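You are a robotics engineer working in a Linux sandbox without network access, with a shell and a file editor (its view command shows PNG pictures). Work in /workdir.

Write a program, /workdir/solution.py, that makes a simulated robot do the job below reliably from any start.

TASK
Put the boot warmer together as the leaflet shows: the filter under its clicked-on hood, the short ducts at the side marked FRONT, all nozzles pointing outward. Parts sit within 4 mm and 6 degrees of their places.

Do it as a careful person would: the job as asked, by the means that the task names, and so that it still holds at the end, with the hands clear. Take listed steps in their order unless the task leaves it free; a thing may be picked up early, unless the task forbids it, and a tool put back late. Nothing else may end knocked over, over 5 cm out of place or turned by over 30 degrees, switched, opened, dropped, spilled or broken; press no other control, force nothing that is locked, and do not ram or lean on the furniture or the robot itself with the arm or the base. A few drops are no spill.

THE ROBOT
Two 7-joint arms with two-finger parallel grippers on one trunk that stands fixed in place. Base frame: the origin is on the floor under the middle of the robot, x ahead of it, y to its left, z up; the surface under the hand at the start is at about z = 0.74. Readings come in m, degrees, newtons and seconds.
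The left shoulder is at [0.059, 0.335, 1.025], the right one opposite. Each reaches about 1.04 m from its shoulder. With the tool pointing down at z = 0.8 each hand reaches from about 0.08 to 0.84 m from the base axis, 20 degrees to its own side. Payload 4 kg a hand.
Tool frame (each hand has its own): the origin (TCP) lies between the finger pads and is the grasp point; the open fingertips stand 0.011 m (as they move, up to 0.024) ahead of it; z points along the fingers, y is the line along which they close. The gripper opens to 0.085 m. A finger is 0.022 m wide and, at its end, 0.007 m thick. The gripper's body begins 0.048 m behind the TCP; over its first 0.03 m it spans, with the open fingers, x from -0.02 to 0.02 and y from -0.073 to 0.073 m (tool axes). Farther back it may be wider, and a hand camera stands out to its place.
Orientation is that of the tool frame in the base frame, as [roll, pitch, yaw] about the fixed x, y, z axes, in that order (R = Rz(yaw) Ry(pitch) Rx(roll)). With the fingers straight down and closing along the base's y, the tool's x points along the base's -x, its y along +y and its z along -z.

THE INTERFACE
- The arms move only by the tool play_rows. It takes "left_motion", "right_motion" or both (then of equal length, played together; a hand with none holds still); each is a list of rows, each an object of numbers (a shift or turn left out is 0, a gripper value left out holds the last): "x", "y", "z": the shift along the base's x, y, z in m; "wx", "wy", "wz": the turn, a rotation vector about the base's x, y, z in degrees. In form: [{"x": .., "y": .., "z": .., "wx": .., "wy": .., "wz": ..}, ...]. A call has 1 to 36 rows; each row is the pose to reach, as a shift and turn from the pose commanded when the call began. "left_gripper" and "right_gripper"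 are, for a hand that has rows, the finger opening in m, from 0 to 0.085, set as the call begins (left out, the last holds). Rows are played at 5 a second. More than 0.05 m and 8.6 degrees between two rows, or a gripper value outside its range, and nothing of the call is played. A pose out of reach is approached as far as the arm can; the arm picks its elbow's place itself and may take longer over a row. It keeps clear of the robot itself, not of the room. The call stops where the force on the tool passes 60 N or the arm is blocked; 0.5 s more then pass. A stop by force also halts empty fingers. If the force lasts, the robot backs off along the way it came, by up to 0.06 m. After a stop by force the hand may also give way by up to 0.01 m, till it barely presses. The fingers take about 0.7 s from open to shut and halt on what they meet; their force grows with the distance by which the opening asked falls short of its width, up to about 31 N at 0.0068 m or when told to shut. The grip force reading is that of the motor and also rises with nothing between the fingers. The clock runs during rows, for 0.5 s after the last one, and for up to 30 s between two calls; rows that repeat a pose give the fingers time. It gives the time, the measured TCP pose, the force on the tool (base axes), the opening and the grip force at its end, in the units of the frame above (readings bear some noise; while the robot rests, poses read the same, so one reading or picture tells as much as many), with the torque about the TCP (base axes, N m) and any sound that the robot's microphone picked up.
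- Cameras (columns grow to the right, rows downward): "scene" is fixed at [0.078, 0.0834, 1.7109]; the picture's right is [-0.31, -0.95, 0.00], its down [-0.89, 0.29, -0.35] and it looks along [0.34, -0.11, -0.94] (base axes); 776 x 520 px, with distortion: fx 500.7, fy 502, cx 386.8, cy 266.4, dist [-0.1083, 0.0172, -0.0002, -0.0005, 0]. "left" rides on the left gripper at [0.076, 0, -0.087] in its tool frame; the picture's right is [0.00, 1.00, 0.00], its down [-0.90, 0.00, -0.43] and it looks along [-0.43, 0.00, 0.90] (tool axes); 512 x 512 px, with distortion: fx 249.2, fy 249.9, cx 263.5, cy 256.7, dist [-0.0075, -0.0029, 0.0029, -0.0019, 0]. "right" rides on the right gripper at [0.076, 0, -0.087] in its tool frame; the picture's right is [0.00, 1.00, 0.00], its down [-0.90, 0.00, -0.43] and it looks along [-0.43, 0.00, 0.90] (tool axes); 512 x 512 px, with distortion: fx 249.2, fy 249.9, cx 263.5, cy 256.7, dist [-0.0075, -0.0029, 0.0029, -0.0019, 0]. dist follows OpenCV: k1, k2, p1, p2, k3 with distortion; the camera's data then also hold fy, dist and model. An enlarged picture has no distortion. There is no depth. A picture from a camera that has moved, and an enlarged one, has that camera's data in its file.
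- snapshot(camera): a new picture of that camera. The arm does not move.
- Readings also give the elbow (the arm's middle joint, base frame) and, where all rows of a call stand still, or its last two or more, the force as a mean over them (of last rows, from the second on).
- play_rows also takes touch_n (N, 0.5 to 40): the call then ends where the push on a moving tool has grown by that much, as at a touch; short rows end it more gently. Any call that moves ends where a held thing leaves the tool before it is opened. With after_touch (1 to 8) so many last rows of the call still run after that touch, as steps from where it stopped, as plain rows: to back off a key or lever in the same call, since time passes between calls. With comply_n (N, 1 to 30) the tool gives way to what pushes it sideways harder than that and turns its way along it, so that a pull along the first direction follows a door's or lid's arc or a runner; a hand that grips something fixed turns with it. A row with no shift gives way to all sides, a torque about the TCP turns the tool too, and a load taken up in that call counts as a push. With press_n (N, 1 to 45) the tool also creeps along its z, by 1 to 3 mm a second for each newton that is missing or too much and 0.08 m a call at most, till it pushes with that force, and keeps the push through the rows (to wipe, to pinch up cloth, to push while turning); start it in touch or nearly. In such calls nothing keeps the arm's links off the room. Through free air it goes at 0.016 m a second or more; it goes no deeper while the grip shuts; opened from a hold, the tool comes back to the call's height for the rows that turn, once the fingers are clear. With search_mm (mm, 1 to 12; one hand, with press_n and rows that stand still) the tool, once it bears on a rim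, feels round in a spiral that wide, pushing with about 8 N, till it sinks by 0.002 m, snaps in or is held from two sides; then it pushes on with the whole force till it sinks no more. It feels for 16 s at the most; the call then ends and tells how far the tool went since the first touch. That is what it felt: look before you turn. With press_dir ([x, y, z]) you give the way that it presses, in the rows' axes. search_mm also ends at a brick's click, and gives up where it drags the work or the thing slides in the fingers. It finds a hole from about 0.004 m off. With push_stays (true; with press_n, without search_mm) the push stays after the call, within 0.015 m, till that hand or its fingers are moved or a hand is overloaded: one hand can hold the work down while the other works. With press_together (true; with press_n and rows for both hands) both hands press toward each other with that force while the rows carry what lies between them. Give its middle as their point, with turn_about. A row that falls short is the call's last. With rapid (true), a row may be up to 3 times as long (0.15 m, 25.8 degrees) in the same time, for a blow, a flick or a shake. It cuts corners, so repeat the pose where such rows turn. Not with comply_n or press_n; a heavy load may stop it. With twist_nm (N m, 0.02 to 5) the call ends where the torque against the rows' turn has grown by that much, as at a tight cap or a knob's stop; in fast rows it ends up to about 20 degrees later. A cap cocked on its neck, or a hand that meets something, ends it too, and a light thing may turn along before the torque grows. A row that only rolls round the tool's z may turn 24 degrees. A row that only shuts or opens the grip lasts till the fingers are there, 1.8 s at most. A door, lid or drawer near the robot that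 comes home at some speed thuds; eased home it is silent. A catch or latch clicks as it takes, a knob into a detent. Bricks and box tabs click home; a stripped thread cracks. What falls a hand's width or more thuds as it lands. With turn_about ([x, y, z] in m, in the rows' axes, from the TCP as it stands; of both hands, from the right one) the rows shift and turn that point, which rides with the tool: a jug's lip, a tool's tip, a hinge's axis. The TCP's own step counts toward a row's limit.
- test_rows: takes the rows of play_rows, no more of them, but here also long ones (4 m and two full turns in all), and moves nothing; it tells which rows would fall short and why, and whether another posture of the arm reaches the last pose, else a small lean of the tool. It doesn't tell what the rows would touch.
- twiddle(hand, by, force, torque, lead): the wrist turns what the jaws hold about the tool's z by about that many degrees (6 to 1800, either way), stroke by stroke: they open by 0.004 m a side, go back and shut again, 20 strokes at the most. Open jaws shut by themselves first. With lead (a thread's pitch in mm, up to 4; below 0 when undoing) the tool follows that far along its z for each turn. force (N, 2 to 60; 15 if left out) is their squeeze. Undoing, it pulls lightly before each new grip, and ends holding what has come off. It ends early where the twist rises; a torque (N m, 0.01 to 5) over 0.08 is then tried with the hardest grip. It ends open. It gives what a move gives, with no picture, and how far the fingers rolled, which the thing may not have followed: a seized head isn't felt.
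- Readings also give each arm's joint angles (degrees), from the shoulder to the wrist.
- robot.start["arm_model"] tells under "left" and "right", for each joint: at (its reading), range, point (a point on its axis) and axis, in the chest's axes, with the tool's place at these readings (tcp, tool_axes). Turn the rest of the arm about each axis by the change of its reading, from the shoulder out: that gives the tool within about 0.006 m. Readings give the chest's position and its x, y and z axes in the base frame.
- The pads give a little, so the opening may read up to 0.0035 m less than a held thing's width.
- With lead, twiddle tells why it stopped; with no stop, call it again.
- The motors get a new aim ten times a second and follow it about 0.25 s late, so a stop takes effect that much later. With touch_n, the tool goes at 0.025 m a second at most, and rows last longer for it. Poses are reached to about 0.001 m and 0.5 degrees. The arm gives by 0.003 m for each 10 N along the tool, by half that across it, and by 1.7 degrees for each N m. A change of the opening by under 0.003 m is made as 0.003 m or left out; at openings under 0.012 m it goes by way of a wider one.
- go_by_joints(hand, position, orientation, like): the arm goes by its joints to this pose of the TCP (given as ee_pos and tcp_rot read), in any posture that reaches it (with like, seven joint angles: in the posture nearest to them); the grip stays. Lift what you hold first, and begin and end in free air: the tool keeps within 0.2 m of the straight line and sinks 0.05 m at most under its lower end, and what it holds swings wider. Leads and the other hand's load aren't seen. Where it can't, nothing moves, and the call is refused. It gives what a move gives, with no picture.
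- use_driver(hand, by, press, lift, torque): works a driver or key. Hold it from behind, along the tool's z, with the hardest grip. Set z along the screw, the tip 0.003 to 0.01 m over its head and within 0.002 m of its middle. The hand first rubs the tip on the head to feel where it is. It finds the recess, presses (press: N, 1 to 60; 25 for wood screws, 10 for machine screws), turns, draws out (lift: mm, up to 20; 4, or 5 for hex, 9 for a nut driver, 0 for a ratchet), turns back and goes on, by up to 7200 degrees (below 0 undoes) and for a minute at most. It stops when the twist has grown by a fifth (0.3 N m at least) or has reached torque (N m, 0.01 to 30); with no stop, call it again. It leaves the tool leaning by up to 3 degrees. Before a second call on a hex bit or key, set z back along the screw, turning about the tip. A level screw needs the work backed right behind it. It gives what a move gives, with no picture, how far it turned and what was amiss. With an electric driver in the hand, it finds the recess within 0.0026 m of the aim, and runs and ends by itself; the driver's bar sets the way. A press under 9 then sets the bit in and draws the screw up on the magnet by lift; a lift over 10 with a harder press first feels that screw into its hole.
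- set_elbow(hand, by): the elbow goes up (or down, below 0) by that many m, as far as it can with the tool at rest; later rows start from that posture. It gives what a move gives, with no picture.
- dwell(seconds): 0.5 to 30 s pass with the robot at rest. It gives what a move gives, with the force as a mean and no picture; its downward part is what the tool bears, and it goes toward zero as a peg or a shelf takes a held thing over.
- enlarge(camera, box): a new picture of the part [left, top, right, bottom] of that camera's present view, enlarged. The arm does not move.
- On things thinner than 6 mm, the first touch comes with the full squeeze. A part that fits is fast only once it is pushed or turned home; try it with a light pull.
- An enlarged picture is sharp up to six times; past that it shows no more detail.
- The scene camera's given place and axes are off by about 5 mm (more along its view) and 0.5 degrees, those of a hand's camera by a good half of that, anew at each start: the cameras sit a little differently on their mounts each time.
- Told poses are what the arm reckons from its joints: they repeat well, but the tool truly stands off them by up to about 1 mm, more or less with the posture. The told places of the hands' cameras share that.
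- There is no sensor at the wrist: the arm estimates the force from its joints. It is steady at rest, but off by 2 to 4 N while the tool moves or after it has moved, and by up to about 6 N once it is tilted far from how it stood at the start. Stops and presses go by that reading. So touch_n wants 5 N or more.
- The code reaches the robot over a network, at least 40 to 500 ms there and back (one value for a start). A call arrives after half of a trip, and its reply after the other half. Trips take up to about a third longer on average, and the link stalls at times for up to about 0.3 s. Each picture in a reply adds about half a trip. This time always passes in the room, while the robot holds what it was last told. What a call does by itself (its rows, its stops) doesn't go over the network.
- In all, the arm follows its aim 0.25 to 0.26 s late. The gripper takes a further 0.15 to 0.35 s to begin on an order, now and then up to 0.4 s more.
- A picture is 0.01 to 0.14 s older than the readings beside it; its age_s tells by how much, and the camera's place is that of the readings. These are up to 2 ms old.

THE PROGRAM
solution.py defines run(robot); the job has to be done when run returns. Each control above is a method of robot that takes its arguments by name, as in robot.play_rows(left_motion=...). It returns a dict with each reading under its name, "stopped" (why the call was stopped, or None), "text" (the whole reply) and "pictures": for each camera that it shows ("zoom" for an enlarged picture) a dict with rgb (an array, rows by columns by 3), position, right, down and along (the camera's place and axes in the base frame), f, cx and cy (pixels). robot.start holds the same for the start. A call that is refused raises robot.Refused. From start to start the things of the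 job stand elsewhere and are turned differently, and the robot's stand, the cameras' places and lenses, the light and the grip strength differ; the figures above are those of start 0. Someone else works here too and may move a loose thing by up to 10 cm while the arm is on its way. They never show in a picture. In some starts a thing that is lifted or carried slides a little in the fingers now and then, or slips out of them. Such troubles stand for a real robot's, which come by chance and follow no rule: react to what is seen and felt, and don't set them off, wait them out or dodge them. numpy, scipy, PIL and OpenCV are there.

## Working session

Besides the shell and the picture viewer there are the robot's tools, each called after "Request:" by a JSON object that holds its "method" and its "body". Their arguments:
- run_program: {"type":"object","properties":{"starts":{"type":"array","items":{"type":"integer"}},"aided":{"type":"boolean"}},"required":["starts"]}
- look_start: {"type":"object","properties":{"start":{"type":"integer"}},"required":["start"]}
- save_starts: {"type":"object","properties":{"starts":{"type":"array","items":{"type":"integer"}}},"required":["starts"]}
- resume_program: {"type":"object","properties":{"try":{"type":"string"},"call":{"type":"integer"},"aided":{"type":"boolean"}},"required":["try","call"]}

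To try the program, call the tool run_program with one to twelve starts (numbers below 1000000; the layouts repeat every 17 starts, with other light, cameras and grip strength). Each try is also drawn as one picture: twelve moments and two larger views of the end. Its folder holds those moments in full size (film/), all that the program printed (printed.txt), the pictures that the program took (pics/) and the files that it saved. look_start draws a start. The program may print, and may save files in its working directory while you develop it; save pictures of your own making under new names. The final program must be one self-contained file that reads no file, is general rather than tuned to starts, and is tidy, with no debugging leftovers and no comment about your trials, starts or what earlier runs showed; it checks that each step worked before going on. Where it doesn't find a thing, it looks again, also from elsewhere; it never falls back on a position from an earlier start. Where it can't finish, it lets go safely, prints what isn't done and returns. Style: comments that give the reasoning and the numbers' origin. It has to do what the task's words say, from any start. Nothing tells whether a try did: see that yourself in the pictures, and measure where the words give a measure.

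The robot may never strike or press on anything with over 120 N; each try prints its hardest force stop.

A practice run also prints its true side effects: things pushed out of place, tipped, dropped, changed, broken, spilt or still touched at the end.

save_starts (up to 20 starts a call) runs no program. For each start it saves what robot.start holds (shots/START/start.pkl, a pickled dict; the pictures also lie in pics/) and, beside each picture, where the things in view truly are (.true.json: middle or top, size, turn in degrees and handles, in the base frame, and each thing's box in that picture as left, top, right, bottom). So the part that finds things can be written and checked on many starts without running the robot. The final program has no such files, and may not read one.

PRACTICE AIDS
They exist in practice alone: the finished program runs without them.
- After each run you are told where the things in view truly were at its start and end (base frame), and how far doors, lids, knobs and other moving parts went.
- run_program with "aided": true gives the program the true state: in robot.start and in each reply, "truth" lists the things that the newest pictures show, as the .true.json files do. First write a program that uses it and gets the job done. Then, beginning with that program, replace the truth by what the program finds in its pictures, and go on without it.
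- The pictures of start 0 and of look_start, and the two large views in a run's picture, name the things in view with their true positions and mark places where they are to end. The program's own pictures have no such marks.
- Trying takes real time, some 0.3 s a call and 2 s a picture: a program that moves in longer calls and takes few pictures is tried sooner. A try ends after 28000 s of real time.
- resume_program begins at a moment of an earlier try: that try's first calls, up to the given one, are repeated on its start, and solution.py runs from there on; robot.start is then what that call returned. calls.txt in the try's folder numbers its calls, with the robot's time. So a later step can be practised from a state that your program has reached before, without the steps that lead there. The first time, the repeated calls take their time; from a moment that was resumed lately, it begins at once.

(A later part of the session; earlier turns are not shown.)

```bash
cd /workdir/dev && head -90 ../runs/038_start314159/log.txt | cut -c1-170; ls ../runs/038_start314159/pics | head -80; timeout 500 python3 t68.py 038_start314159
```

```text
[  72.5 c38 p18] PRINT Looking again: the views of the base do not agree.
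[  93.0 c46 p22]   swing left [ 99. -13.  68. 100.  22.  79. 122.] [ -76.    9. -106.   98.   19.   78.  123.]
[ 145.2 c72 p34] CAL [[-0.01, 4.24, -0.57, 0.15, 0.57, -0.31], [4.09, 4.14, 2.95, 0.02, 0.31, -0.24]] [0.75, 0.77]
[ 157.9 c76 p36] SCENE 6 views; base [557.7, 121.8, 769.9] -84.8 seated [] [-0.13, -0.1, -0.12, -0.13, -0.09, -0.14, -0.05, -0.05, -0.09, -0.05] loose no[437,-72,784]0/0.
[ 157.9 c76 p36] PLAN place 0 filter direct left w 60.0 tilt 0 0 from [398.0, 188.0, 765.0] lean 0 to [558.0, 122.0, 787.0] lean 0 real 134
[ 178.3 c78 p36]   swing right [ 15. -12.  69. 128. -39.  83. -54.] [-161.   11. -109.  127.  -40.   82.  -55.]
[ 194.4 c84 p38]   refit filter [0.4, 1.4, -0.0] 0.5 [0.94, 0.94, 0.95] vs truth [0.5, 0.8, -0.0] yaw 0.4 lean 0.0/0
[ 201.2 c88 p38]   feel 0.2 F [1.8, 0.5, 1.0]
[ 207.3 c92 p38]   gap 59.9
[ 209.0 c94 p39]   lift False [0.33, 0.31, 0.42, 0.51, 0.41, 0.94, 0.92]
[ 212.7 c97 p41]   refit base [-0.3, 1.0, 0.0] 0.2 [0.77, 0.77, 0.78] vs truth [0.4, 0.8, 1.9] yaw -0.1 lean 0.0/0
[ 212.7 c98 p42]   held [0.3, -0.2, 0.0] turn [0.0, -0.8, 0.0] n 10 0.76 0.94 0.9 vs truth [-0.2, 1.4, 0.3] yaw 0.3 lean 0.6/0
[ 222.2 c101 p42]   feel 6.7 F [0.2, 1.3, 2.8]
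[ 225.8 c105 p44]   seated? filter 0.94 ([0.9, -0.2, 0.1], 1.1) vs truth [0.3, 1.1, -0.1] yaw -0.1 lean 0.0/0
[ 225.8 c105 p44] PLAN place 1 hood direct left w 25.0 tilt 0 0 from [315.0, 112.0, 751.0] lean 0 to [557.0, 123.0, 806.0] lean 0 real 187
[ 253.2 c115 p46]   refit hood [-0.2, 2.0, -0.0] 0.1 [0.81, 0.81, 0.81] vs truth [-0.1, 1.3, 0.5] yaw 0.3 lean 0.0/0
[ 260.3 c119 p46]   feel -0.0 F [0.6, 0.8, 1.7]
[ 266.2 c123 p46]   gap 25.1
[ 268.1 c125 p47]   lift False [0.18, 0.23, 0.2, 0.24, 0.71, 0.71, 0.94]
[ 272.9 c128 p49]   refit base [-0.4, -0.9, 0.0] 0.0 [0.8, 0.8, 0.77] vs truth [0.0, -0.1, 1.9] yaw -0.0 lean 0.0/0
[ 272.9 c129 p50]   held [-0.2, 0.1, -0.0] turn [-0.1, -0.2, 0.1] n 10 0.8 0.89 0.94 vs truth [-1.3, 0.0, 0.6] yaw -0.3 lean 0.3/0
[ 283.2 c133 p50]   feel 7.5 F [-0.4, -1.1, 2.3]
[ 284.7 c134 p50]    play {'press_n': 12, 'press_dir': [0, 0, -1]} z [557.2, 121.4, 830.9] F [-3.3, 0.2, 12.3]   
[ 286.3 c135 p50]    play {'press_n': 20, 'press_dir': [0, 0, -1]} z [557.3, 121.2, 830.8] F [-6.0, 1.6, 20.6]   
[ 287.8 c136 p50]    play {'press_n': 27, 'press_dir': [0, 0, -1]} z [557.3, 121.2, 830.8] F [-8.3, 2.6, 27.5]   
[ 289.4 c137 p50]    play {'press_n': 6, 'press_dir': [0, 0, -1]} z [557.1, 121.4, 831.0] F [-1.2, -0.7, 5.4]   
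[ 293.3 c141 p52]   seated? hood 0.9 ([0.1, -0.2, 1.6], 0.1) vs truth [-1.6, -0.4, -1.5] yaw 0.1 lean 0.1/0
[ 323.7 c154 p53]   feel 9.0 F [1.9, -0.4, 2.1]
[ 325.3 c155 p53]    play {'press_n': 20, 'press_dir': [0, 0, -1]} z [557.8, 121.3, 843.2] F [-1.6, 1.3, 19.1]   
[ 326.9 c156 p53]    play {'press_n': 32, 'press_dir': [0, 0, -1]} z [557.1, 121.6, 842.1] F [-7.1, 3.2, 31.7]  HEARD snap 
[ 328.4 c157 p53]    play {'press_n': 6, 'press_dir': [0, 0, -1]} z [557.2, 121.8, 842.6] F [1.5, -1.2, 4.9]   
[ 330.0 c158 p53] PLAN place 2 long duct direct left w 32.6 tilt 0 0 from [590.0, 277.0, 800.0] lean 0 to [604.0, 62.0, 840.0] lean 0 real 277
[ 353.8 c168 p55]   refit long duct [0.2, -1.0, 0.0] 1.5 [0.86, 0.86, 0.86] vs truth [-0.1, -1.2, 0.5] yaw 0.1 lean 0.0/0
[ 353.8 c168 p55]   way up [0.86, 0.77]
[ 362.2 c172 p55]   feel 0.1 F [2.0, -0.3, 0.3]
[ 368.1 c176 p55]   gap 32.7
[ 370.1 c178 p56]   lift False [0.36, 0.36, 0.43, 0.47, 0.56, 0.72, 0.85]
[ 374.6 c181 p58]   refit base [0.8, 0.3, 0.0] 0.4 [0.78, 0.79, 0.59] vs truth [0.8, 0.2, 2.0] yaw -0.4 lean 0.0/0
[ 374.6 c182 p59]   held [0.9, 0.1, -0.0] turn [-0.1, 1.0, 0.1] n 10 0.88 0.88 0.8 vs truth [-0.4, -0.1, -0.8] yaw -0.1 lean 1.2/1
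[ 382.2 c184 p59]   feel 5.7 F [2.0, 1.7, 4.2]
[ 385.6 c188 p61]   seated? long duct 0.79 ([0.0, -0.1, 1.3], 0.6) vs truth [-1.1, 0.4, 0.5] yaw 0.2 lean 0.0/0
[ 385.6 c188 p61] PLAN place 3 long duct direct left w 32.6 tilt 0 0 from [528.0, -49.0, 800.0] lean 0 to [594.0, 189.0, 840.0] lean 0 real 327
[ 397.7 c190 p61]   swing right [ 10. -15.  41. 129. -44.  69. 109.] [-168.   14. -139.  129.  -45.   68.  108.]
[ 418.1 c198 p63]   refit long duct [-0.5, 0.7, 0.0] 4.8 [0.89, 0.89, 0.91] vs truth [0.7, 0.6, 0.5] yaw -1.1 lean 0.0/0
[ 426.7 c202 p63]   feel 0.2 F [0.1, -0.4, 1.0]
[ 432.9 c206 p63]   gap 32.7
[ 434.8 c208 p64]   lift False [0.5, 0.46, 0.6, 0.76, 0.73, 0.53, 0.48]
[ 443.1 c212 p66]   refit base [-0.9, -0.1, 0.0] 0.5 [0.83, 0.84, 0.84] vs truth [-0.1, 0.1, 2.0] yaw 0.1 lean 0.0/0
[ 443.1 c213 p67]   held [-2.2, 0.6, 14.3] turn [-0.5, 0.1, 0.0] n 10 0.84 0.87 0.87 vs truth [-0.9, 0.4, 0.9] yaw -0.1 lean 0.2/1
[ 452.1 c216 p67]   feel 7.4 F [0.4, 0.2, 2.7]
[ 455.6 c220 p69]   seated? long duct 0.89 ([-0.0, -0.4, 0.6], 0.5) vs truth [-1.4, -0.0, 0.6] yaw 0.6 lean 0.1/0
[ 455.6 c220 p69] PLAN place 4 short duct direct left w 32.6 tilt 0 0 from [525.0, 354.0, 773.0] lean 0 to [521.0, 55.0, 813.0] lean 0 real 386
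[ 485.8 c230 p71]   refit short duct [-0.1, -0.2, 0.1] 1.5 [0.93, 0.93, 0.92] vs truth [-0.7, -0.5, 0.1] yaw 0.1 lean 0.0/0
[ 493.8 c234 p71]   feel -0.0 F [0.6, -0.1, 1.8]
[ 499.4 c238 p71]   gap 32.4
[ 501.4 c240 p72]   lift False [0.23, 0.22, 0.29, 0.28, 0.37, 0.58, 0.59]
[ 505.7 c243 p74]   refit base [0.5, 0.1, 0.0] 0.2 [0.82, 0.8, 0.82] vs truth [0.4, 0.2, 2.0] yaw -0.1 lean 0.0/0
[ 505.7 c244 p75]   held [0.1, 0.0, -0.0] turn [0.1, 0.5, -0.0] n 10 0.81 0.91 0.82 vs truth [-0.9, 0.6, -0.4] yaw -0.2 lean 0.5/0
[ 513.3 c246 p75]   feel 6.1 F [2.5, -0.5, 1.9]
[ 516.9 c250 p77]   seated? short duct 0.84 ([-0.1, -0.3, 0.7], 0.5) vs truth [-0.5, 0.5, -0.0] yaw -0.0 lean 0.0/0
[ 516.9 c250 p77] PLAN place 5 short duct direct right w 32.6 tilt 10 10 from [618.0, -25.0, 773.0] lean 0 to [510.0, 182.0, 813.0] lean 0 real 439
[ 544.8 c260 p79]   refit short duct [-1.3, -0.8, 0.0] 1.1 [0.94, 0.93, 0.94] vs truth [-0.1, -0.6, 0.0] yaw 0.1 lean 0.0/0
[ 553.6 c264 p79]   feel -0.9 F [0.6, -0.1, 2.0]
[ 559.7 c268 p79]   gap 32.4
[ 561.5 c270 p80]   lift False [0.2, 0.19, 0.22, 0.26, 0.33, 0.58, 0.68]
[ 570.9 c274 p82]   refit base [0.8, -0.5, 0.0] 0.3 [0.85, 0.85, 0.85] vs truth [1.2, -0.3, 2.0] yaw 0.2 lean 0.0/0
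[ 570.9 c275 p83]   held [0.6, -0.1, 9.6] turn [0.0, -4.2, -0.2] n 100 0.76 0.76 0.83 vs truth [0.8, 0.2, 0.6] yaw -0.2 lean 4.2/4
[ 580.1 c280 p85]   refit base [-0.1, -0.2, 0.0] 0.1 [0.84, 0.78, 0.85] vs truth [1.1, -0.5, 2.0] yaw 0.1 lean 0.1/0
[ 580.1 c281 p86]   held [0.4, 0.1, -0.0] turn [0.1, 0.1, 0.0] n 10 0.74 0.72 0.84 vs truth [0.4, -0.0, 0.5] yaw 0.3 lean 0.1/0
[ 590.6 c285 p86]   feel 6.6 F [-0.6, 0.3, 2.4]
[ 594.1 c289 p88]   seated? short duct 0.81 ([0.1, 0.1, 0.7], 0.4) vs truth [1.1, -0.4, 0.1] yaw -0.1 lean 0.1/0
[ 594.1 c289 p88] PLAN place 6 nozzle direct left w 32.6 tilt 0 0 from [437.0, -72.0, 784.0] lean 0 to [617.0, 62.0, 929.0] lean 0 real 515
[ 628.8 c299 p90]   refit nozzle [-1.3, 0.4, -0.0] 0.5 [0.89, 0.88, 0.9] vs truth [0.5, -0.0, -0.2] yaw -0.2 lean 0.0/0
[ 638.0 c303 p90]   feel -1.2 F [0.4, -0.1, 1.8]
[ 641.0 c305 p90]   gap 32.4
[ 642.9 c307 p91]   lift False [0.12, 0.17, 0.25, 0.28, 0.46, 0.83, 0.86]
[ 650.6 c311 p93]   refit base [0.3, 1.0, 0.0] 0.4 [0.81, 0.82, 0.81] vs truth [1.4, 0.5, 2.0] yaw -0.2 lean 0.1/0
[ 650.6 c312 p94]   held [-0.7, -0.1, 0.0] turn [-0.1, 0.1, -0.0] n 10 0.86 0.9 0.75 vs truth [-0.6, 0.2, 0.4] yaw -0.5 lean 0.0/1
[ 658.1 c314 p94]   feel 6.1 F [0.4, 0.9, 2.3]
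[ 661.6 c318 p96]   seated? nozzle 0.85 ([0.9, -0.1, 0.1], 0.2) vs truth [0.7, 0.8, -0.3] yaw -0.4 lean 0.1/0
[ 661.6 c318 p96] PLAN place 7 nozzle direct left w 32.6 tilt 0 0 from [340.0, -85.0, 784.0] lean 0 to [606.0, 191.0, 929.0] lean 0 real 572
[ 696.3 c328 p98]   refit nozzle [-1.3, 1.0, -0.0] 0.7 [0.91, 0.92, 0.91] vs truth [-0.1, -0.4, -0.2] yaw -0.3 lean 0.0/0
[ 705.7 c332 p98]   feel -0.0 F [-0.5, 1.8, 1.4]
[ 711.3 c336 p98]   gap 32.4
[ 713.1 c338 p99]   lift False [0.1, 0.15, 0.24, 0.48, 0.56, 0.83, 0.86]
[ 720.3 c342 p101]   refit base [-0.0, 1.2, 0.0] 0.2 [0.92, 0.91, 0.91] vs truth [1.4, 1.7, 2.0] yaw -0.0 lean 0.1/0
[ 720.3 c343 p102]   held [-0.2, 0.4, 0.0] turn [0.0, 0.1, 0.0] n 10 0.89 0.88 0.75 vs truth [-0.7, 0.1, -0.4] yaw -0.0 lean 0.3/1
[ 728.0 c345 p102]   feel 6.1 F [0.2, -0.1, 2.8]
[ 731.5 c349 p104]   seated? nozzle 0.81 ([0.5, -0.8, 0.4], 0.6) vs truth [0.5, 1.2, -0.2] yaw -0.2 lean 0.1/0
[ 731.5 c349 p104] PLAN place 8 nozzle direct left w 32.6 tilt 0 0 from [379.0, 263.0, 784.0] lean 0 to [511.0, 55.0, 874.0] lean 0 real 628
000_left.json
000_left.png
000_right.json
000_right.png
000_scene.json
000_scene.png
001_zoom.json
001_zoom.png
002_zoom.json
002_zoom.png
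003_zoom.json
003_zoom.png
004_zoom.json
004_zoom.png
006_zoom.json
006_zoom.png
009_zoom.json
009_zoom.png
017_zoom.json
017_zoom.png
018_zoom.json
018_zoom.png
022_zoom.json
022_zoom.png
023_zoom.json
023_zoom.png
027_zoom.json
027_zoom.png
028_zoom.json
028_zoom.png
036_zoom.json
036_zoom.png
037_zoom.json
037_zoom.png
041_zoom.json
041_zoom.png
042_zoom.json
042_zoom.png
046_zoom.json
046_zoom.png
047_zoom.json
047_zoom.png
048_zoom.json
048_zoom.png
049_zoom.json
049_zoom.png
052_zoom.json
052_zoom.png
054_zoom.json
054_zoom.png
059_zoom.json
059_zoom.png
060_zoom.json
060_zoom.png
064_zoom.json
064_zoom.png
065_zoom.json
065_zoom.png
069_zoom.json
069_zoom.png
070_zoom.json
070_zoom.png
078_zoom.json
078_zoom.png
079_zoom.json
079_zoom.png
083_zoom.json
083_zoom.png
084_zoom.json
084_zoom.png
088_zoom.json
088_zoom.png
089_zoom.json
089_zoom.png
093_zoom.json
093_zoom.png
094_zoom.json
094_zoom.png
102_zoom.json
102_zoom.png
True [-0.69  4.3  -0.44  0.33  0.77 -1.08]
True [ 4.    4.12  3.23  0.05  0.27 -0.09]
[558.18 121.41 769.96] 10 [0.79 0.75 0.84 0.78 0.79 0.69 0.7  0.73 0.79 0.63]
True [ 0.02  3.18 -0.21  0.04  0.58 -0.42]
True [ 3.71  4.19  3.33  0.05  0.36 -0.21]
[557.77 121.58 769.92] 10 [0.8  0.78 0.84 0.78 0.78 0.73 0.7  0.73 0.73 0.79]
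```

```bash
cd /workdir/dev && cat devutil.py; cat src/b_vision.py
```

```text
import pickle,glob,numpy as np,cv2,sys,importlib,types,os
from scipy.spatial.transform import Rotation
def source():
    return '\n\n'.join(open(f).read().rstrip('\n')+'\n' for f in sorted(glob.glob('/workdir/dev/src/*.py')))
def load():
    open('/tmp/sol.py','w').write(source()); sys.path.insert(0,'/tmp')
    import sol; return sol
KIND={'boot warmer base':'base','long air duct':'long duct','short air duct':'short duct','orange nozzle':'nozzle','charcoal filter':'filter','filter hood':'hood'}
def truth_bodies(S,truth):
    out=[]
    for t in truth:
        if t['name'] in KIND:
            k=KIND[t['name']]; R=S.turn(S.Z,t['yaw']); c=np.array(t['centre'])
            b=S.Body(k,S.pose_of(c-R@(S.SHAPES[k].centre if k!='base' else [0,0,.028]),R)); b.tilt=t['tilt']; b.true_centre=c; out.append(b)
    return out
def survey_data(n):
    d=pickle.load(open(glob.glob(f'/workdir/runs/00[89]_start{n}/survey.pkl')[0],'rb'))
    T={}
    for e in d:
        for t in e['truth'] or []: T[(t['name'],tuple(t['centre']))]=t
    return d,list(T.values())
STARTS=[102,103,105,106,107,108,109,110,111,113,116,117]
def save(im,f='/tmp/m.png'): cv2.imwrite(f,np.ascontiguousarray(im[...,::-1]))
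def bright(im,g=1.5): return (255*(im/255.)**(1/g)).astype(np.uint8)
def tile(ims,cols):
    ims=list(ims)
    while len(ims)%cols: ims.append(np.zeros_like(ims[0]))
    return np.vstack([np.hstack(ims[i:i+cols]) for i in range(0,len(ims),cols)])
def tool_of(S,r,h): return S.pose_of(r[h+'_ee_pos'],Rotation.from_euler('xyz',r[h+'_tcp_rot'],degrees=True).as_matrix())
def views_of(S,n):
    d,T=survey_data(n); cams={}
    for h in('left','right'):
        cams[h]=S.Camera(pickle.load(open(f'/workdir/shots/{n%17}/start.pkl','rb'))['pictures'][h] if 0 else [e for e in d if e['cam']==h][0]['pic'])
    V={'survey':[],'cal':[]}
    for e in d:
        if e['cam']!='scene':
            h=e['cam']; v=S.View(e['pic'],cams[h],[S.hand_body(tool_of(S,e['r'],h),e['r'][h+'_finger_gap'])]); v.hand=h; V[e['tag']].append(v)
    return V['survey'],V['cal'],cams,truth_bodies(S,T)
PAL=np.array([(120,100,60),(0,110,0),(255,255,255),(90,90,255),(0,255,255),(255,128,0),(0,0,0)],np.uint8)
def overlay(S,v,bodies,others=(),span=1.5,by_colour=False,g=1.5,k=1):
    im=bright(v.rgb,g)
    if k>1: im=cv2.resize(im,None,fx=k,fy=k,interpolation=cv2.INTER_CUBIC)
    for b in bodies:
        p,r,m,_=v.match(b,[o for o in list(bodies)+list(others) if o is not b],span*1e-3,by_colour)
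        if not len(p): continue
        uv,_=v.project(p); n=S.unit(r@v.pose[:3,:2])
        for a,c in zip(uv,uv+n*m[:,None]):
            a=(a+.5)*k-.5; c=(c+.5)*k-.5
            ok=np.isfinite(c).all()
            if ok: cv2.line(im,tuple((a*16).astype(int).tolist()),tuple((c*16).astype(int).tolist()),(255,255,0),1,cv2.LINE_AA,4)
            cv2.circle(im,tuple((a*16).astype(int).tolist()),14,(0,255,0) if ok else (255,0,255),-1,cv2.LINE_AA,4)
    return im
class Run:
    """A recorded try: view(k) rebuilds the k-th enlarged picture."""
    def __init__(s,S,name):
        s.S=S; s.dir=f'/workdir/runs/{name}'; d=pickle.load(open(s.dir+'/rec.pkl','rb')); s.rec=d['rec']; s.info=d['views']; s.start=d['start']
        s.files=sorted(glob.glob(s.dir+'/pics/*_zoom.png'),key=lambda f:int(os.path.basename(f).split('_')[0])); s.pics=[r for r in s.rec if r[0]=='enlarge' and r[2]]
    def view(s,k):
        S=s.S; i=s.info[k]; p=dict(s.pics[k-1][2]['pictures']['zoom']); p['rgb']=cv2.imread(s.files[k-1])[...,::-1].copy()
        c=S.Camera.__new__(S.Camera); c.table=i['table']; c.error=i['error'].copy()
        v=S.View(p,c,[S.hand_body(*h) for h in i.get('hands',[(i['tool'],i['gap'])])]); v.tool=i['tool']; v.side=i['side']; v.gap=i['gap']
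        v.truth=s.pics[k-1][2].get('truth') or []; v.bodies=[S.Body(*b) for b in i['bodies'] or []]
        v.held=i['held'] and S.Body(i['held'][0],i['tool']@i['held'][1])
        return v
# ---------------------------------------------------------------- pictures

OTHER, TABLE, WHITE, GREY, TEAL, ORANGE, UNSEEN = range(7)
COLOUR = {"base": WHITE, "filter": TEAL, "nozzle": ORANGE, "long duct": GREY, "short duct": GREY, "hood": GREY}
# How much the things' edges are rounded, as seen in close pictures.
EDGE_RADIUS = 1.2 * MM


def hue_and_light(rgb):
    """log(red / green), log(blue / green) and the log of the brightness."""
    log = np.log(cv2.GaussianBlur(rgb.astype(np.float32), (0, 0), 1.0) + 4)
    return np.dstack([log[..., 0] - log[..., 1], log[..., 2] - log[..., 1], log.mean(2)])


def told_pose(picture):
    left, _, right = np.linalg.svd(np.column_stack([picture[axis] for axis in ("right", "down", "along")]))
    return pose_of(picture["position"], left @ right)


class Camera:
    """What is learnt about one hand camera: the table's colour in it and the error of its mount."""

    def __init__(self, picture):
        # The green table is the least red large area in the half that the fingers leave free.
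        pixels = hue_and_light(picture["rgb"][:256]).reshape(-1, 3)
        pixels = pixels[pixels[:, 2] > np.percentile(pixels[:, 2], 90) - 1.2]
        self.table = np.median(pixels[pixels[:, 0] < np.percentile(pixels[:, 0], 8) + 0.03], axis=0)
        self.error = np.zeros(6)

    @property
    def correction(self):
        return pose_of(self.error[:3], Rotation.from_rotvec(self.error[3:]).as_matrix())


class View:
    """An undistorted picture with a colour class for each pixel; the robot's hands are UNSEEN."""

    def __init__(self, picture, camera, hands):
        self.camera, self.told = camera, told_pose(picture)
        self.focal, self.middle = picture["f"], np.array([picture["cx"], picture["cy"]])
        self.rgb = picture["rgb"].astype(np.float32)
        self.grain = np.median(abs(self.rgb - cv2.GaussianBlur(self.rgb, (0, 0), 1.5)))
        red, blue, light = (hue_and_light(self.rgb) - camera.table).transpose(2, 0, 1)
        # Taken relative to the table's, these don't depend on the light or the colour cast. The limits lie
        # midway between the materials' measured values; shade makes the table less blue, and glare more.
        self.labels = np.select([red > 0.4, (red < -0.11) & (light > -1.8),
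                                 (blue > 0.16 + 0.15 * light) & ((red < 0.075) | (light < -0.9)),
                                 red < 0.062, blue > red - 0.09],
                                [ORANGE, TEAL, GREY, TABLE, WHITE], OTHER).astype(np.uint8)
        for hand in hands:
            self.labels[self.silhouette(hand, 1.5 * MM)] = UNSEEN

    @property
    def pose(self):
        return self.told @ self.camera.correction

    def project(self, points):
        local = carry(inverse(self.pose), points)
        depth = local[..., 2:]
        return self.middle + self.focal * local[..., :2] / np.maximum(depth, MM), depth[..., 0]

    def silhouette(self, body, margin):
        """The pixels that the body covers when grown by margin."""
        mask, nearest = np.zeros(self.rgb.shape[:2], np.uint8), 20 * MM
        for solid in body.shape.solids:
            points = carry(body.pose, solid + margin * np.sign(solid - solid.mean(0)))
            depth = self.project(points)[1] - nearest
            if depth.max() > 0:
                # What reaches behind the camera is cut off just beyond its housing.
                front, back = np.nonzero((depth[:, None] > 0) & (depth <= 0))
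                share = (depth[front] / (depth[front] - depth[back]))[:, None]
                points = np.vstack([points[depth > 0], points[front] + share * (points[back] - points[front])])
                cv2.fillConvexPoly(mask, cv2.convexHull(self.project(points)[0].round().astype(np.int32)), 1)
        return mask > 0

    def onto_plane(self, image, grid, height, outside=0):
        """An image of this view as it falls on the grid's cells at that height."""
        lens = np.array([[self.focal, 0, self.middle[0]], [0, self.focal, self.middle[1]], [0, 0, 1]])
        cells = np.array([[0, grid.step, grid.origin[0]], [grid.step, 0, grid.origin[1]], [0, 0, height], [0, 0, 1]])
        return cv2.warpPerspective(image, lens @ inverse(self.pose)[:3] @ cells, grid.size[::-1],
                                   flags=cv2.WARP_INVERSE_MAP | cv2.INTER_NEAREST, borderValue=outside)

    def first_entry(self, bodies, points, grow):
        """Where the rays to the points first enter any of the bodies (1 at the points)."""
        origin, first = self.pose[:3, 3], np.full(len(points), np.inf)
        rays = unit(points - origin)
        for body in bodies:
            near = np.linalg.norm(np.cross(rays, body.centre - origin), axis=1) < body.shape.radius + 2 * grow
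            if near.any():
                first[near] = np.minimum(first[near], body.entry(origin, points[near], grow))
        return first

    def tally(self, body, others):
        """Labels seen on the body and just around it, where no other body is in the way."""
        pixels, depth = self.project(body.corners)
        size = np.array(self.labels.shape[::-1])
        margin = 6 * MM * self.focal / max(depth.min(), MM)
        low, high = np.maximum(pixels.min(0) - margin, 0), np.minimum(pixels.max(0) + margin, size - 1)
        if depth.min() < 20 * MM or (high <= low).any():
            return np.zeros((2, UNSEEN))
        stride = np.sqrt(np.prod(high - low) / 1200)
        pixels = np.stack(np.meshgrid(*(np.arange(a, b, stride) for a, b in zip(low, high))), -1).reshape(-1, 2)
        labels = self.labels[tuple(pixels.round().astype(int).T[::-1])]
        points = carry(self.pose, np.c_[(pixels - self.middle) / self.focal, np.ones(len(pixels))])
        core, skin, halo = (body.entry(self.pose[:3, 3], points, grow * MM) for grow in (-1, 1.5, 5))
        blocked = self.first_entry(others, points, MM)
        on, around = core < blocked, np.isinf(skin) & np.isfinite(halo) & np.isinf(blocked)
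        area = (stride * depth.mean() / self.focal / MM) ** 2
        return np.array([np.bincount(labels[where], minlength=UNSEEN + 1)[:UNSEEN] * area for where in (on, around)])

    def match(self, body, others, span, by_colour):
        """Find the body's edges within span of where they should be.

        By colour, only the outline is sought, as the end of the body's colour class: rough,
        but hard to mislead. Else all edges are, as the steepest change in the picture.
        Returns the edge points, how their pixels answer to a shift (px/m), the misses (px, else nan) and weights.
        """
        shape, axes, origin = body.shape, body.pose[:3, :3], self.pose[:3, 3]
        points, dark = carry(body.pose, shape.points), shape.dark_side @ axes.T
        first, second = (normals @ axes.T for normals in shape.normals)
        sight = unit(origin - points)
        facing = np.array([(sight * first).sum(1), (sight * second).sum(1)])
        outline = facing.prod(0) < 0
        crease = (facing.min(0) > 0.15) & (((first * second).sum(1) < 0.5) | dark.any(1))
        across = unit(np.cross(shape.tangents @ axes.T, sight))
        across *= np.where((across * np.where(dark.any(1)[:, None], dark, first + second)).sum(1) < 0, -1, 1)[:, None]
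        # The real edges are rounded, so an outline lies a little inside the model's sharp corner.
        inset = EDGE_RADIUS * outline * ((across * (first + second)).sum(1) / (1 + (first * second).sum(1)) - 1)
        pixels, depth = self.project(points - inset[:, None] * across)
        framed = (depth > 20 * MM) & ((pixels > 3) & (pixels < np.array(self.labels.shape[::-1]) - 4)).all(1)
        keep = np.flatnonzero(framed & (outline if by_colour else outline | crease))
        if by_colour:
            keep = keep[np.isinf(body.entry(origin, points[keep] + 0.6 * MM * across[keep]))]
        else:
            keep = keep[body.entry(origin, points[keep], -0.2 * MM) > 1]
        keep = keep[self.first_entry(others, points[keep], 0.5 * MM) > 1 - MM / depth[keep]]
        if not len(keep):
            return np.zeros((0, 3)), np.zeros((0, 3)), np.zeros(0), np.zeros(0)
        points, pixels, depth, across = points[keep], pixels[keep], depth[keep], across[keep]
        # "across" is normal to the plane through the camera and the edge, so also to the edge's image.
        planar = across @ self.pose[:3, :2]
        normals = unit(planar)
        response = across * (self.focal / depth / np.linalg.norm(planar, axis=1))[:, None]
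        reach = max(span * self.focal / np.median(depth), 2)
        step = max(reach / 12, 0.5)
        offsets = np.arange(-np.ceil(reach / step) - 4, np.ceil(reach / step) + 5) * step
        line = (pixels[:, None] + offsets[:, None] * normals[:, None]).astype(np.float32)
        labels = cv2.remap(self.labels, line, None, cv2.INTER_NEAREST, borderValue=UNSEEN)
        if by_colour:
            evidence = (labels == COLOUR[body.kind]).astype(float)
            strength = -ndimage.gaussian_filter1d(evidence, 2, axis=1, order=1) / 0.15
        else:
            sideways = (1.5 * normals[:, None, ::-1] * [1, -1]).astype(np.float32)
            rgb = sum(cv2.remap(self.rgb, line + k * sideways, None, cv2.INTER_LINEAR) for k in (-1, 0, 1)) / 3
            slope = ndimage.gaussian_filter1d(rgb, 1.5, axis=1, order=1)
            strength = np.where(dark[keep].any(1)[:, None], -slope.sum(2) / 1.7, np.linalg.norm(slope, axis=2))
            # An edge counts from a slope of 1 % of the brightness a sample, if that is more than the grain gives.
            strength /= np.maximum(0.01 * (rgb.mean((1, 2))[:, None] + 30), 1.3 * self.grain)
        strength[ndimage.maximum_filter1d(labels == UNSEEN, 7, axis=1)] = np.nan
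        best = 4 + np.argmax(np.nan_to_num(strength * np.exp(-0.5 * (offsets / reach) ** 2))[:, 4:-4], axis=1)
        before, peak, after = (strength[np.arange(len(best)), best + k] for k in (-1, 0, 1))
        found = (peak > 1) & (peak >= before) & (peak > after)
        misses = offsets[best] + 0.5 * step * (before - after) / np.where(found, before - 2 * peak + after, 1)
        judged = ~np.isnan(strength[:, len(offsets) // 2])
        # A rounded edge between two faces of one colour shows only as a band of shading or a highlight.
        trust = np.where(outline | dark.any(1), 1, 0.2)[keep]
        return points[judged], response[judged], np.where(found, misses, np.nan)[judged], trust[judged]


def edges_in_place(body, views, others):
    """The share of the body's edges that the pictures show within 0.6 mm, or most of a pixel, of their places."""
    _, response, misses, trust = map(np.concatenate, zip(*(view.match(body, others, MM, False) for view in views)))
    return (abs(misses) < np.maximum(0.8, 0.6 * MM * np.linalg.norm(response, axis=1))) @ trust / (trust.sum() + 5)


def agreement(body, views, others):
    """How well the pictures bear a body out (up to 1), and the area of it that they show (mm2).

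    Half is for its colour filling the outline and ending there, half for its edges being in place.
    """
    on, around = sum(view.tally(body, others) for view in views)
    colour = COLOUR[body.kind]
    # Dark panels, slits and holes belong to any part, as long as its own colour shows too.
    own = on[colour] + (min(on[GREY], 2 * on[colour]) if colour != GREY else 0)
    # A narrow strip of surroundings says little, so 500 mm2 of neutral ground are counted in.
    filling = own / (on.sum() + 1) - around[colour] / (around.sum() + 500)
    return (filling + edges_in_place(body, views, others)) / 2, on.sum()


# Search spans in mm: first for the outline by colour, then for all edges.
ROUGH = [(9, True), (6, True), (3, True), (2, True)]
FINE = [(1.8, False), (1.2, False), (0.8, False), (0.8, False)]
# How far a fit may go from its first guess: x, y, z (mm) and turns about them (degrees).
STANDING = (20, 20, 0.05, 0.05, 0.05, 20)
FREE = (20, 20, 20, 20, 20, 20)
# The data sheet gives the hand cameras' places as off by about 3 mm (more along the view) and 0.3 degrees.
MOUNT_SLACK = (2.5, 2.5, 5, 0.3, 0.3, 0.3)
IN_SI = np.repeat([MM, np.pi / 180], 3)


def fit(body, views, others, slack, rounds=ROUGH + FINE, axes=np.eye(3), camera=None, fixed=()):
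    """The body, moved till its edges lie on those in the views; their camera, if given, is corrected with it.

    fixed are pairs of a view and a body of known pose, already lined up with it, that bear on the camera alone.
    """
    spread, state = slack * IN_SI, np.zeros(6)
    if camera:
        spread, state = np.r_[spread, MOUNT_SLACK * IN_SI], np.r_[state, camera.error]
    start, centre = body.pose, body.centre
    for span, by_colour in rounds:
        matches = []
        for view, target in [(view, body) for view in views] + list(fixed):
            reach = span if target is body else min(span, 1.5)
            points, response, miss, trust = view.match(target, others, reach * MM, by_colour)
            row = np.zeros((len(miss), len(state)))
            row[:, :6] = np.c_[response @ axes, np.cross(points - body.centre, response) @ axes] * (target is body)
            if camera:
                eye = view.pose
                row[:, 6:] = -np.c_[response @ eye[:3, :3], np.cross(points - eye[:3, 3], response) @ eye[:3, :3]]
            scale = np.linalg.norm(response, axis=1) * MM
            matches.append([column[~np.isnan(miss)] for column in (row, miss, scale, trust)])
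        rows, misses, scales, trust = map(np.concatenate, zip(*matches))
        if len(misses) < 12:
            break
        # Neighbouring samples share their errors, so each counts as good to 1.5 px only.
        change, weights = np.zeros(len(state)), trust / 1.5 ** 2
        for _ in range(5):
            change = np.linalg.solve(rows.T * weights @ rows + np.diag(spread ** -2),
                                     rows.T * weights @ misses - state / spread ** 2)
            left = misses - rows @ change
            weights = trust / 1.5 ** 2 / (1 + (left / np.maximum(0.4 * span * scales, 4 if by_colour else 1)) ** 2) ** 2
        state = state + change
        spin = Rotation.from_rotvec(axes @ state[3:6]).as_matrix()
        body = body.at(pose_of(centre + axes @ state[:3] - spin @ centre, spin) @ start)
        if camera:
            camera.error = state[6:]
    return body


def line_up_camera(view, pads):
    """Shift a camera to where its own finger pads' edges lie best on those in its picture.

    The pads have many parallel edges a few millimetres apart, which trap a fit, so every shift is tried.
    """
    points, response = view.match(pads, [], MM, False)[:2]
    axes = view.pose[:3, :3]
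    slopes = np.stack(np.gradient(cv2.GaussianBlur(np.log(view.rgb + 30), (0, 0), 1.5), axis=(1, 0)), -1)
    shifts = np.mgrid[-8:8.1:0.5, -8:8.1:0.5, -4:5].reshape(3, -1).T * MM
    pixels = view.project(points - (shifts @ axes.T)[:, None])[0].round().astype(int).clip(0, len(slopes) - 1)
    steepness = np.einsum("spck,pk->spc", slopes[pixels[..., 1], pixels[..., 0]], unit(response @ axes[:, :2]))
    # The root keeps one strong edge from outweighing many faint ones.
    scores = np.sqrt(np.linalg.norm(steepness, axis=-1)).mean(1)
    view.camera.error = view.camera.error + [*shifts[scores.argmax()], 0, 0, 0]


def correct_mount(close_up, pads, views, base):
    """Find a camera's error from a close-up of its pads and its views of the base; returns whether they all agree."""
    camera, rounds = close_up.camera, [(7, False), (4, False), (2, False)] + FINE
    base = fit(base, views, [], STANDING, rounds, camera=camera)
    # From that far, a camera's shift and its tilt look alike; the pads, close by, tell them apart.
    line_up_camera(close_up, pads)
    base = fit(base, views, [], STANDING, rounds, camera=camera, fixed=[(close_up, pads)])
    # A view then has 0.6 and more of the base's edges in place, but under 0.4 if the base was moved in between.
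    return all(edges_in_place(fit(base, [view], [], STANDING, FINE), [view], []) > 0.45 for view in views)
```

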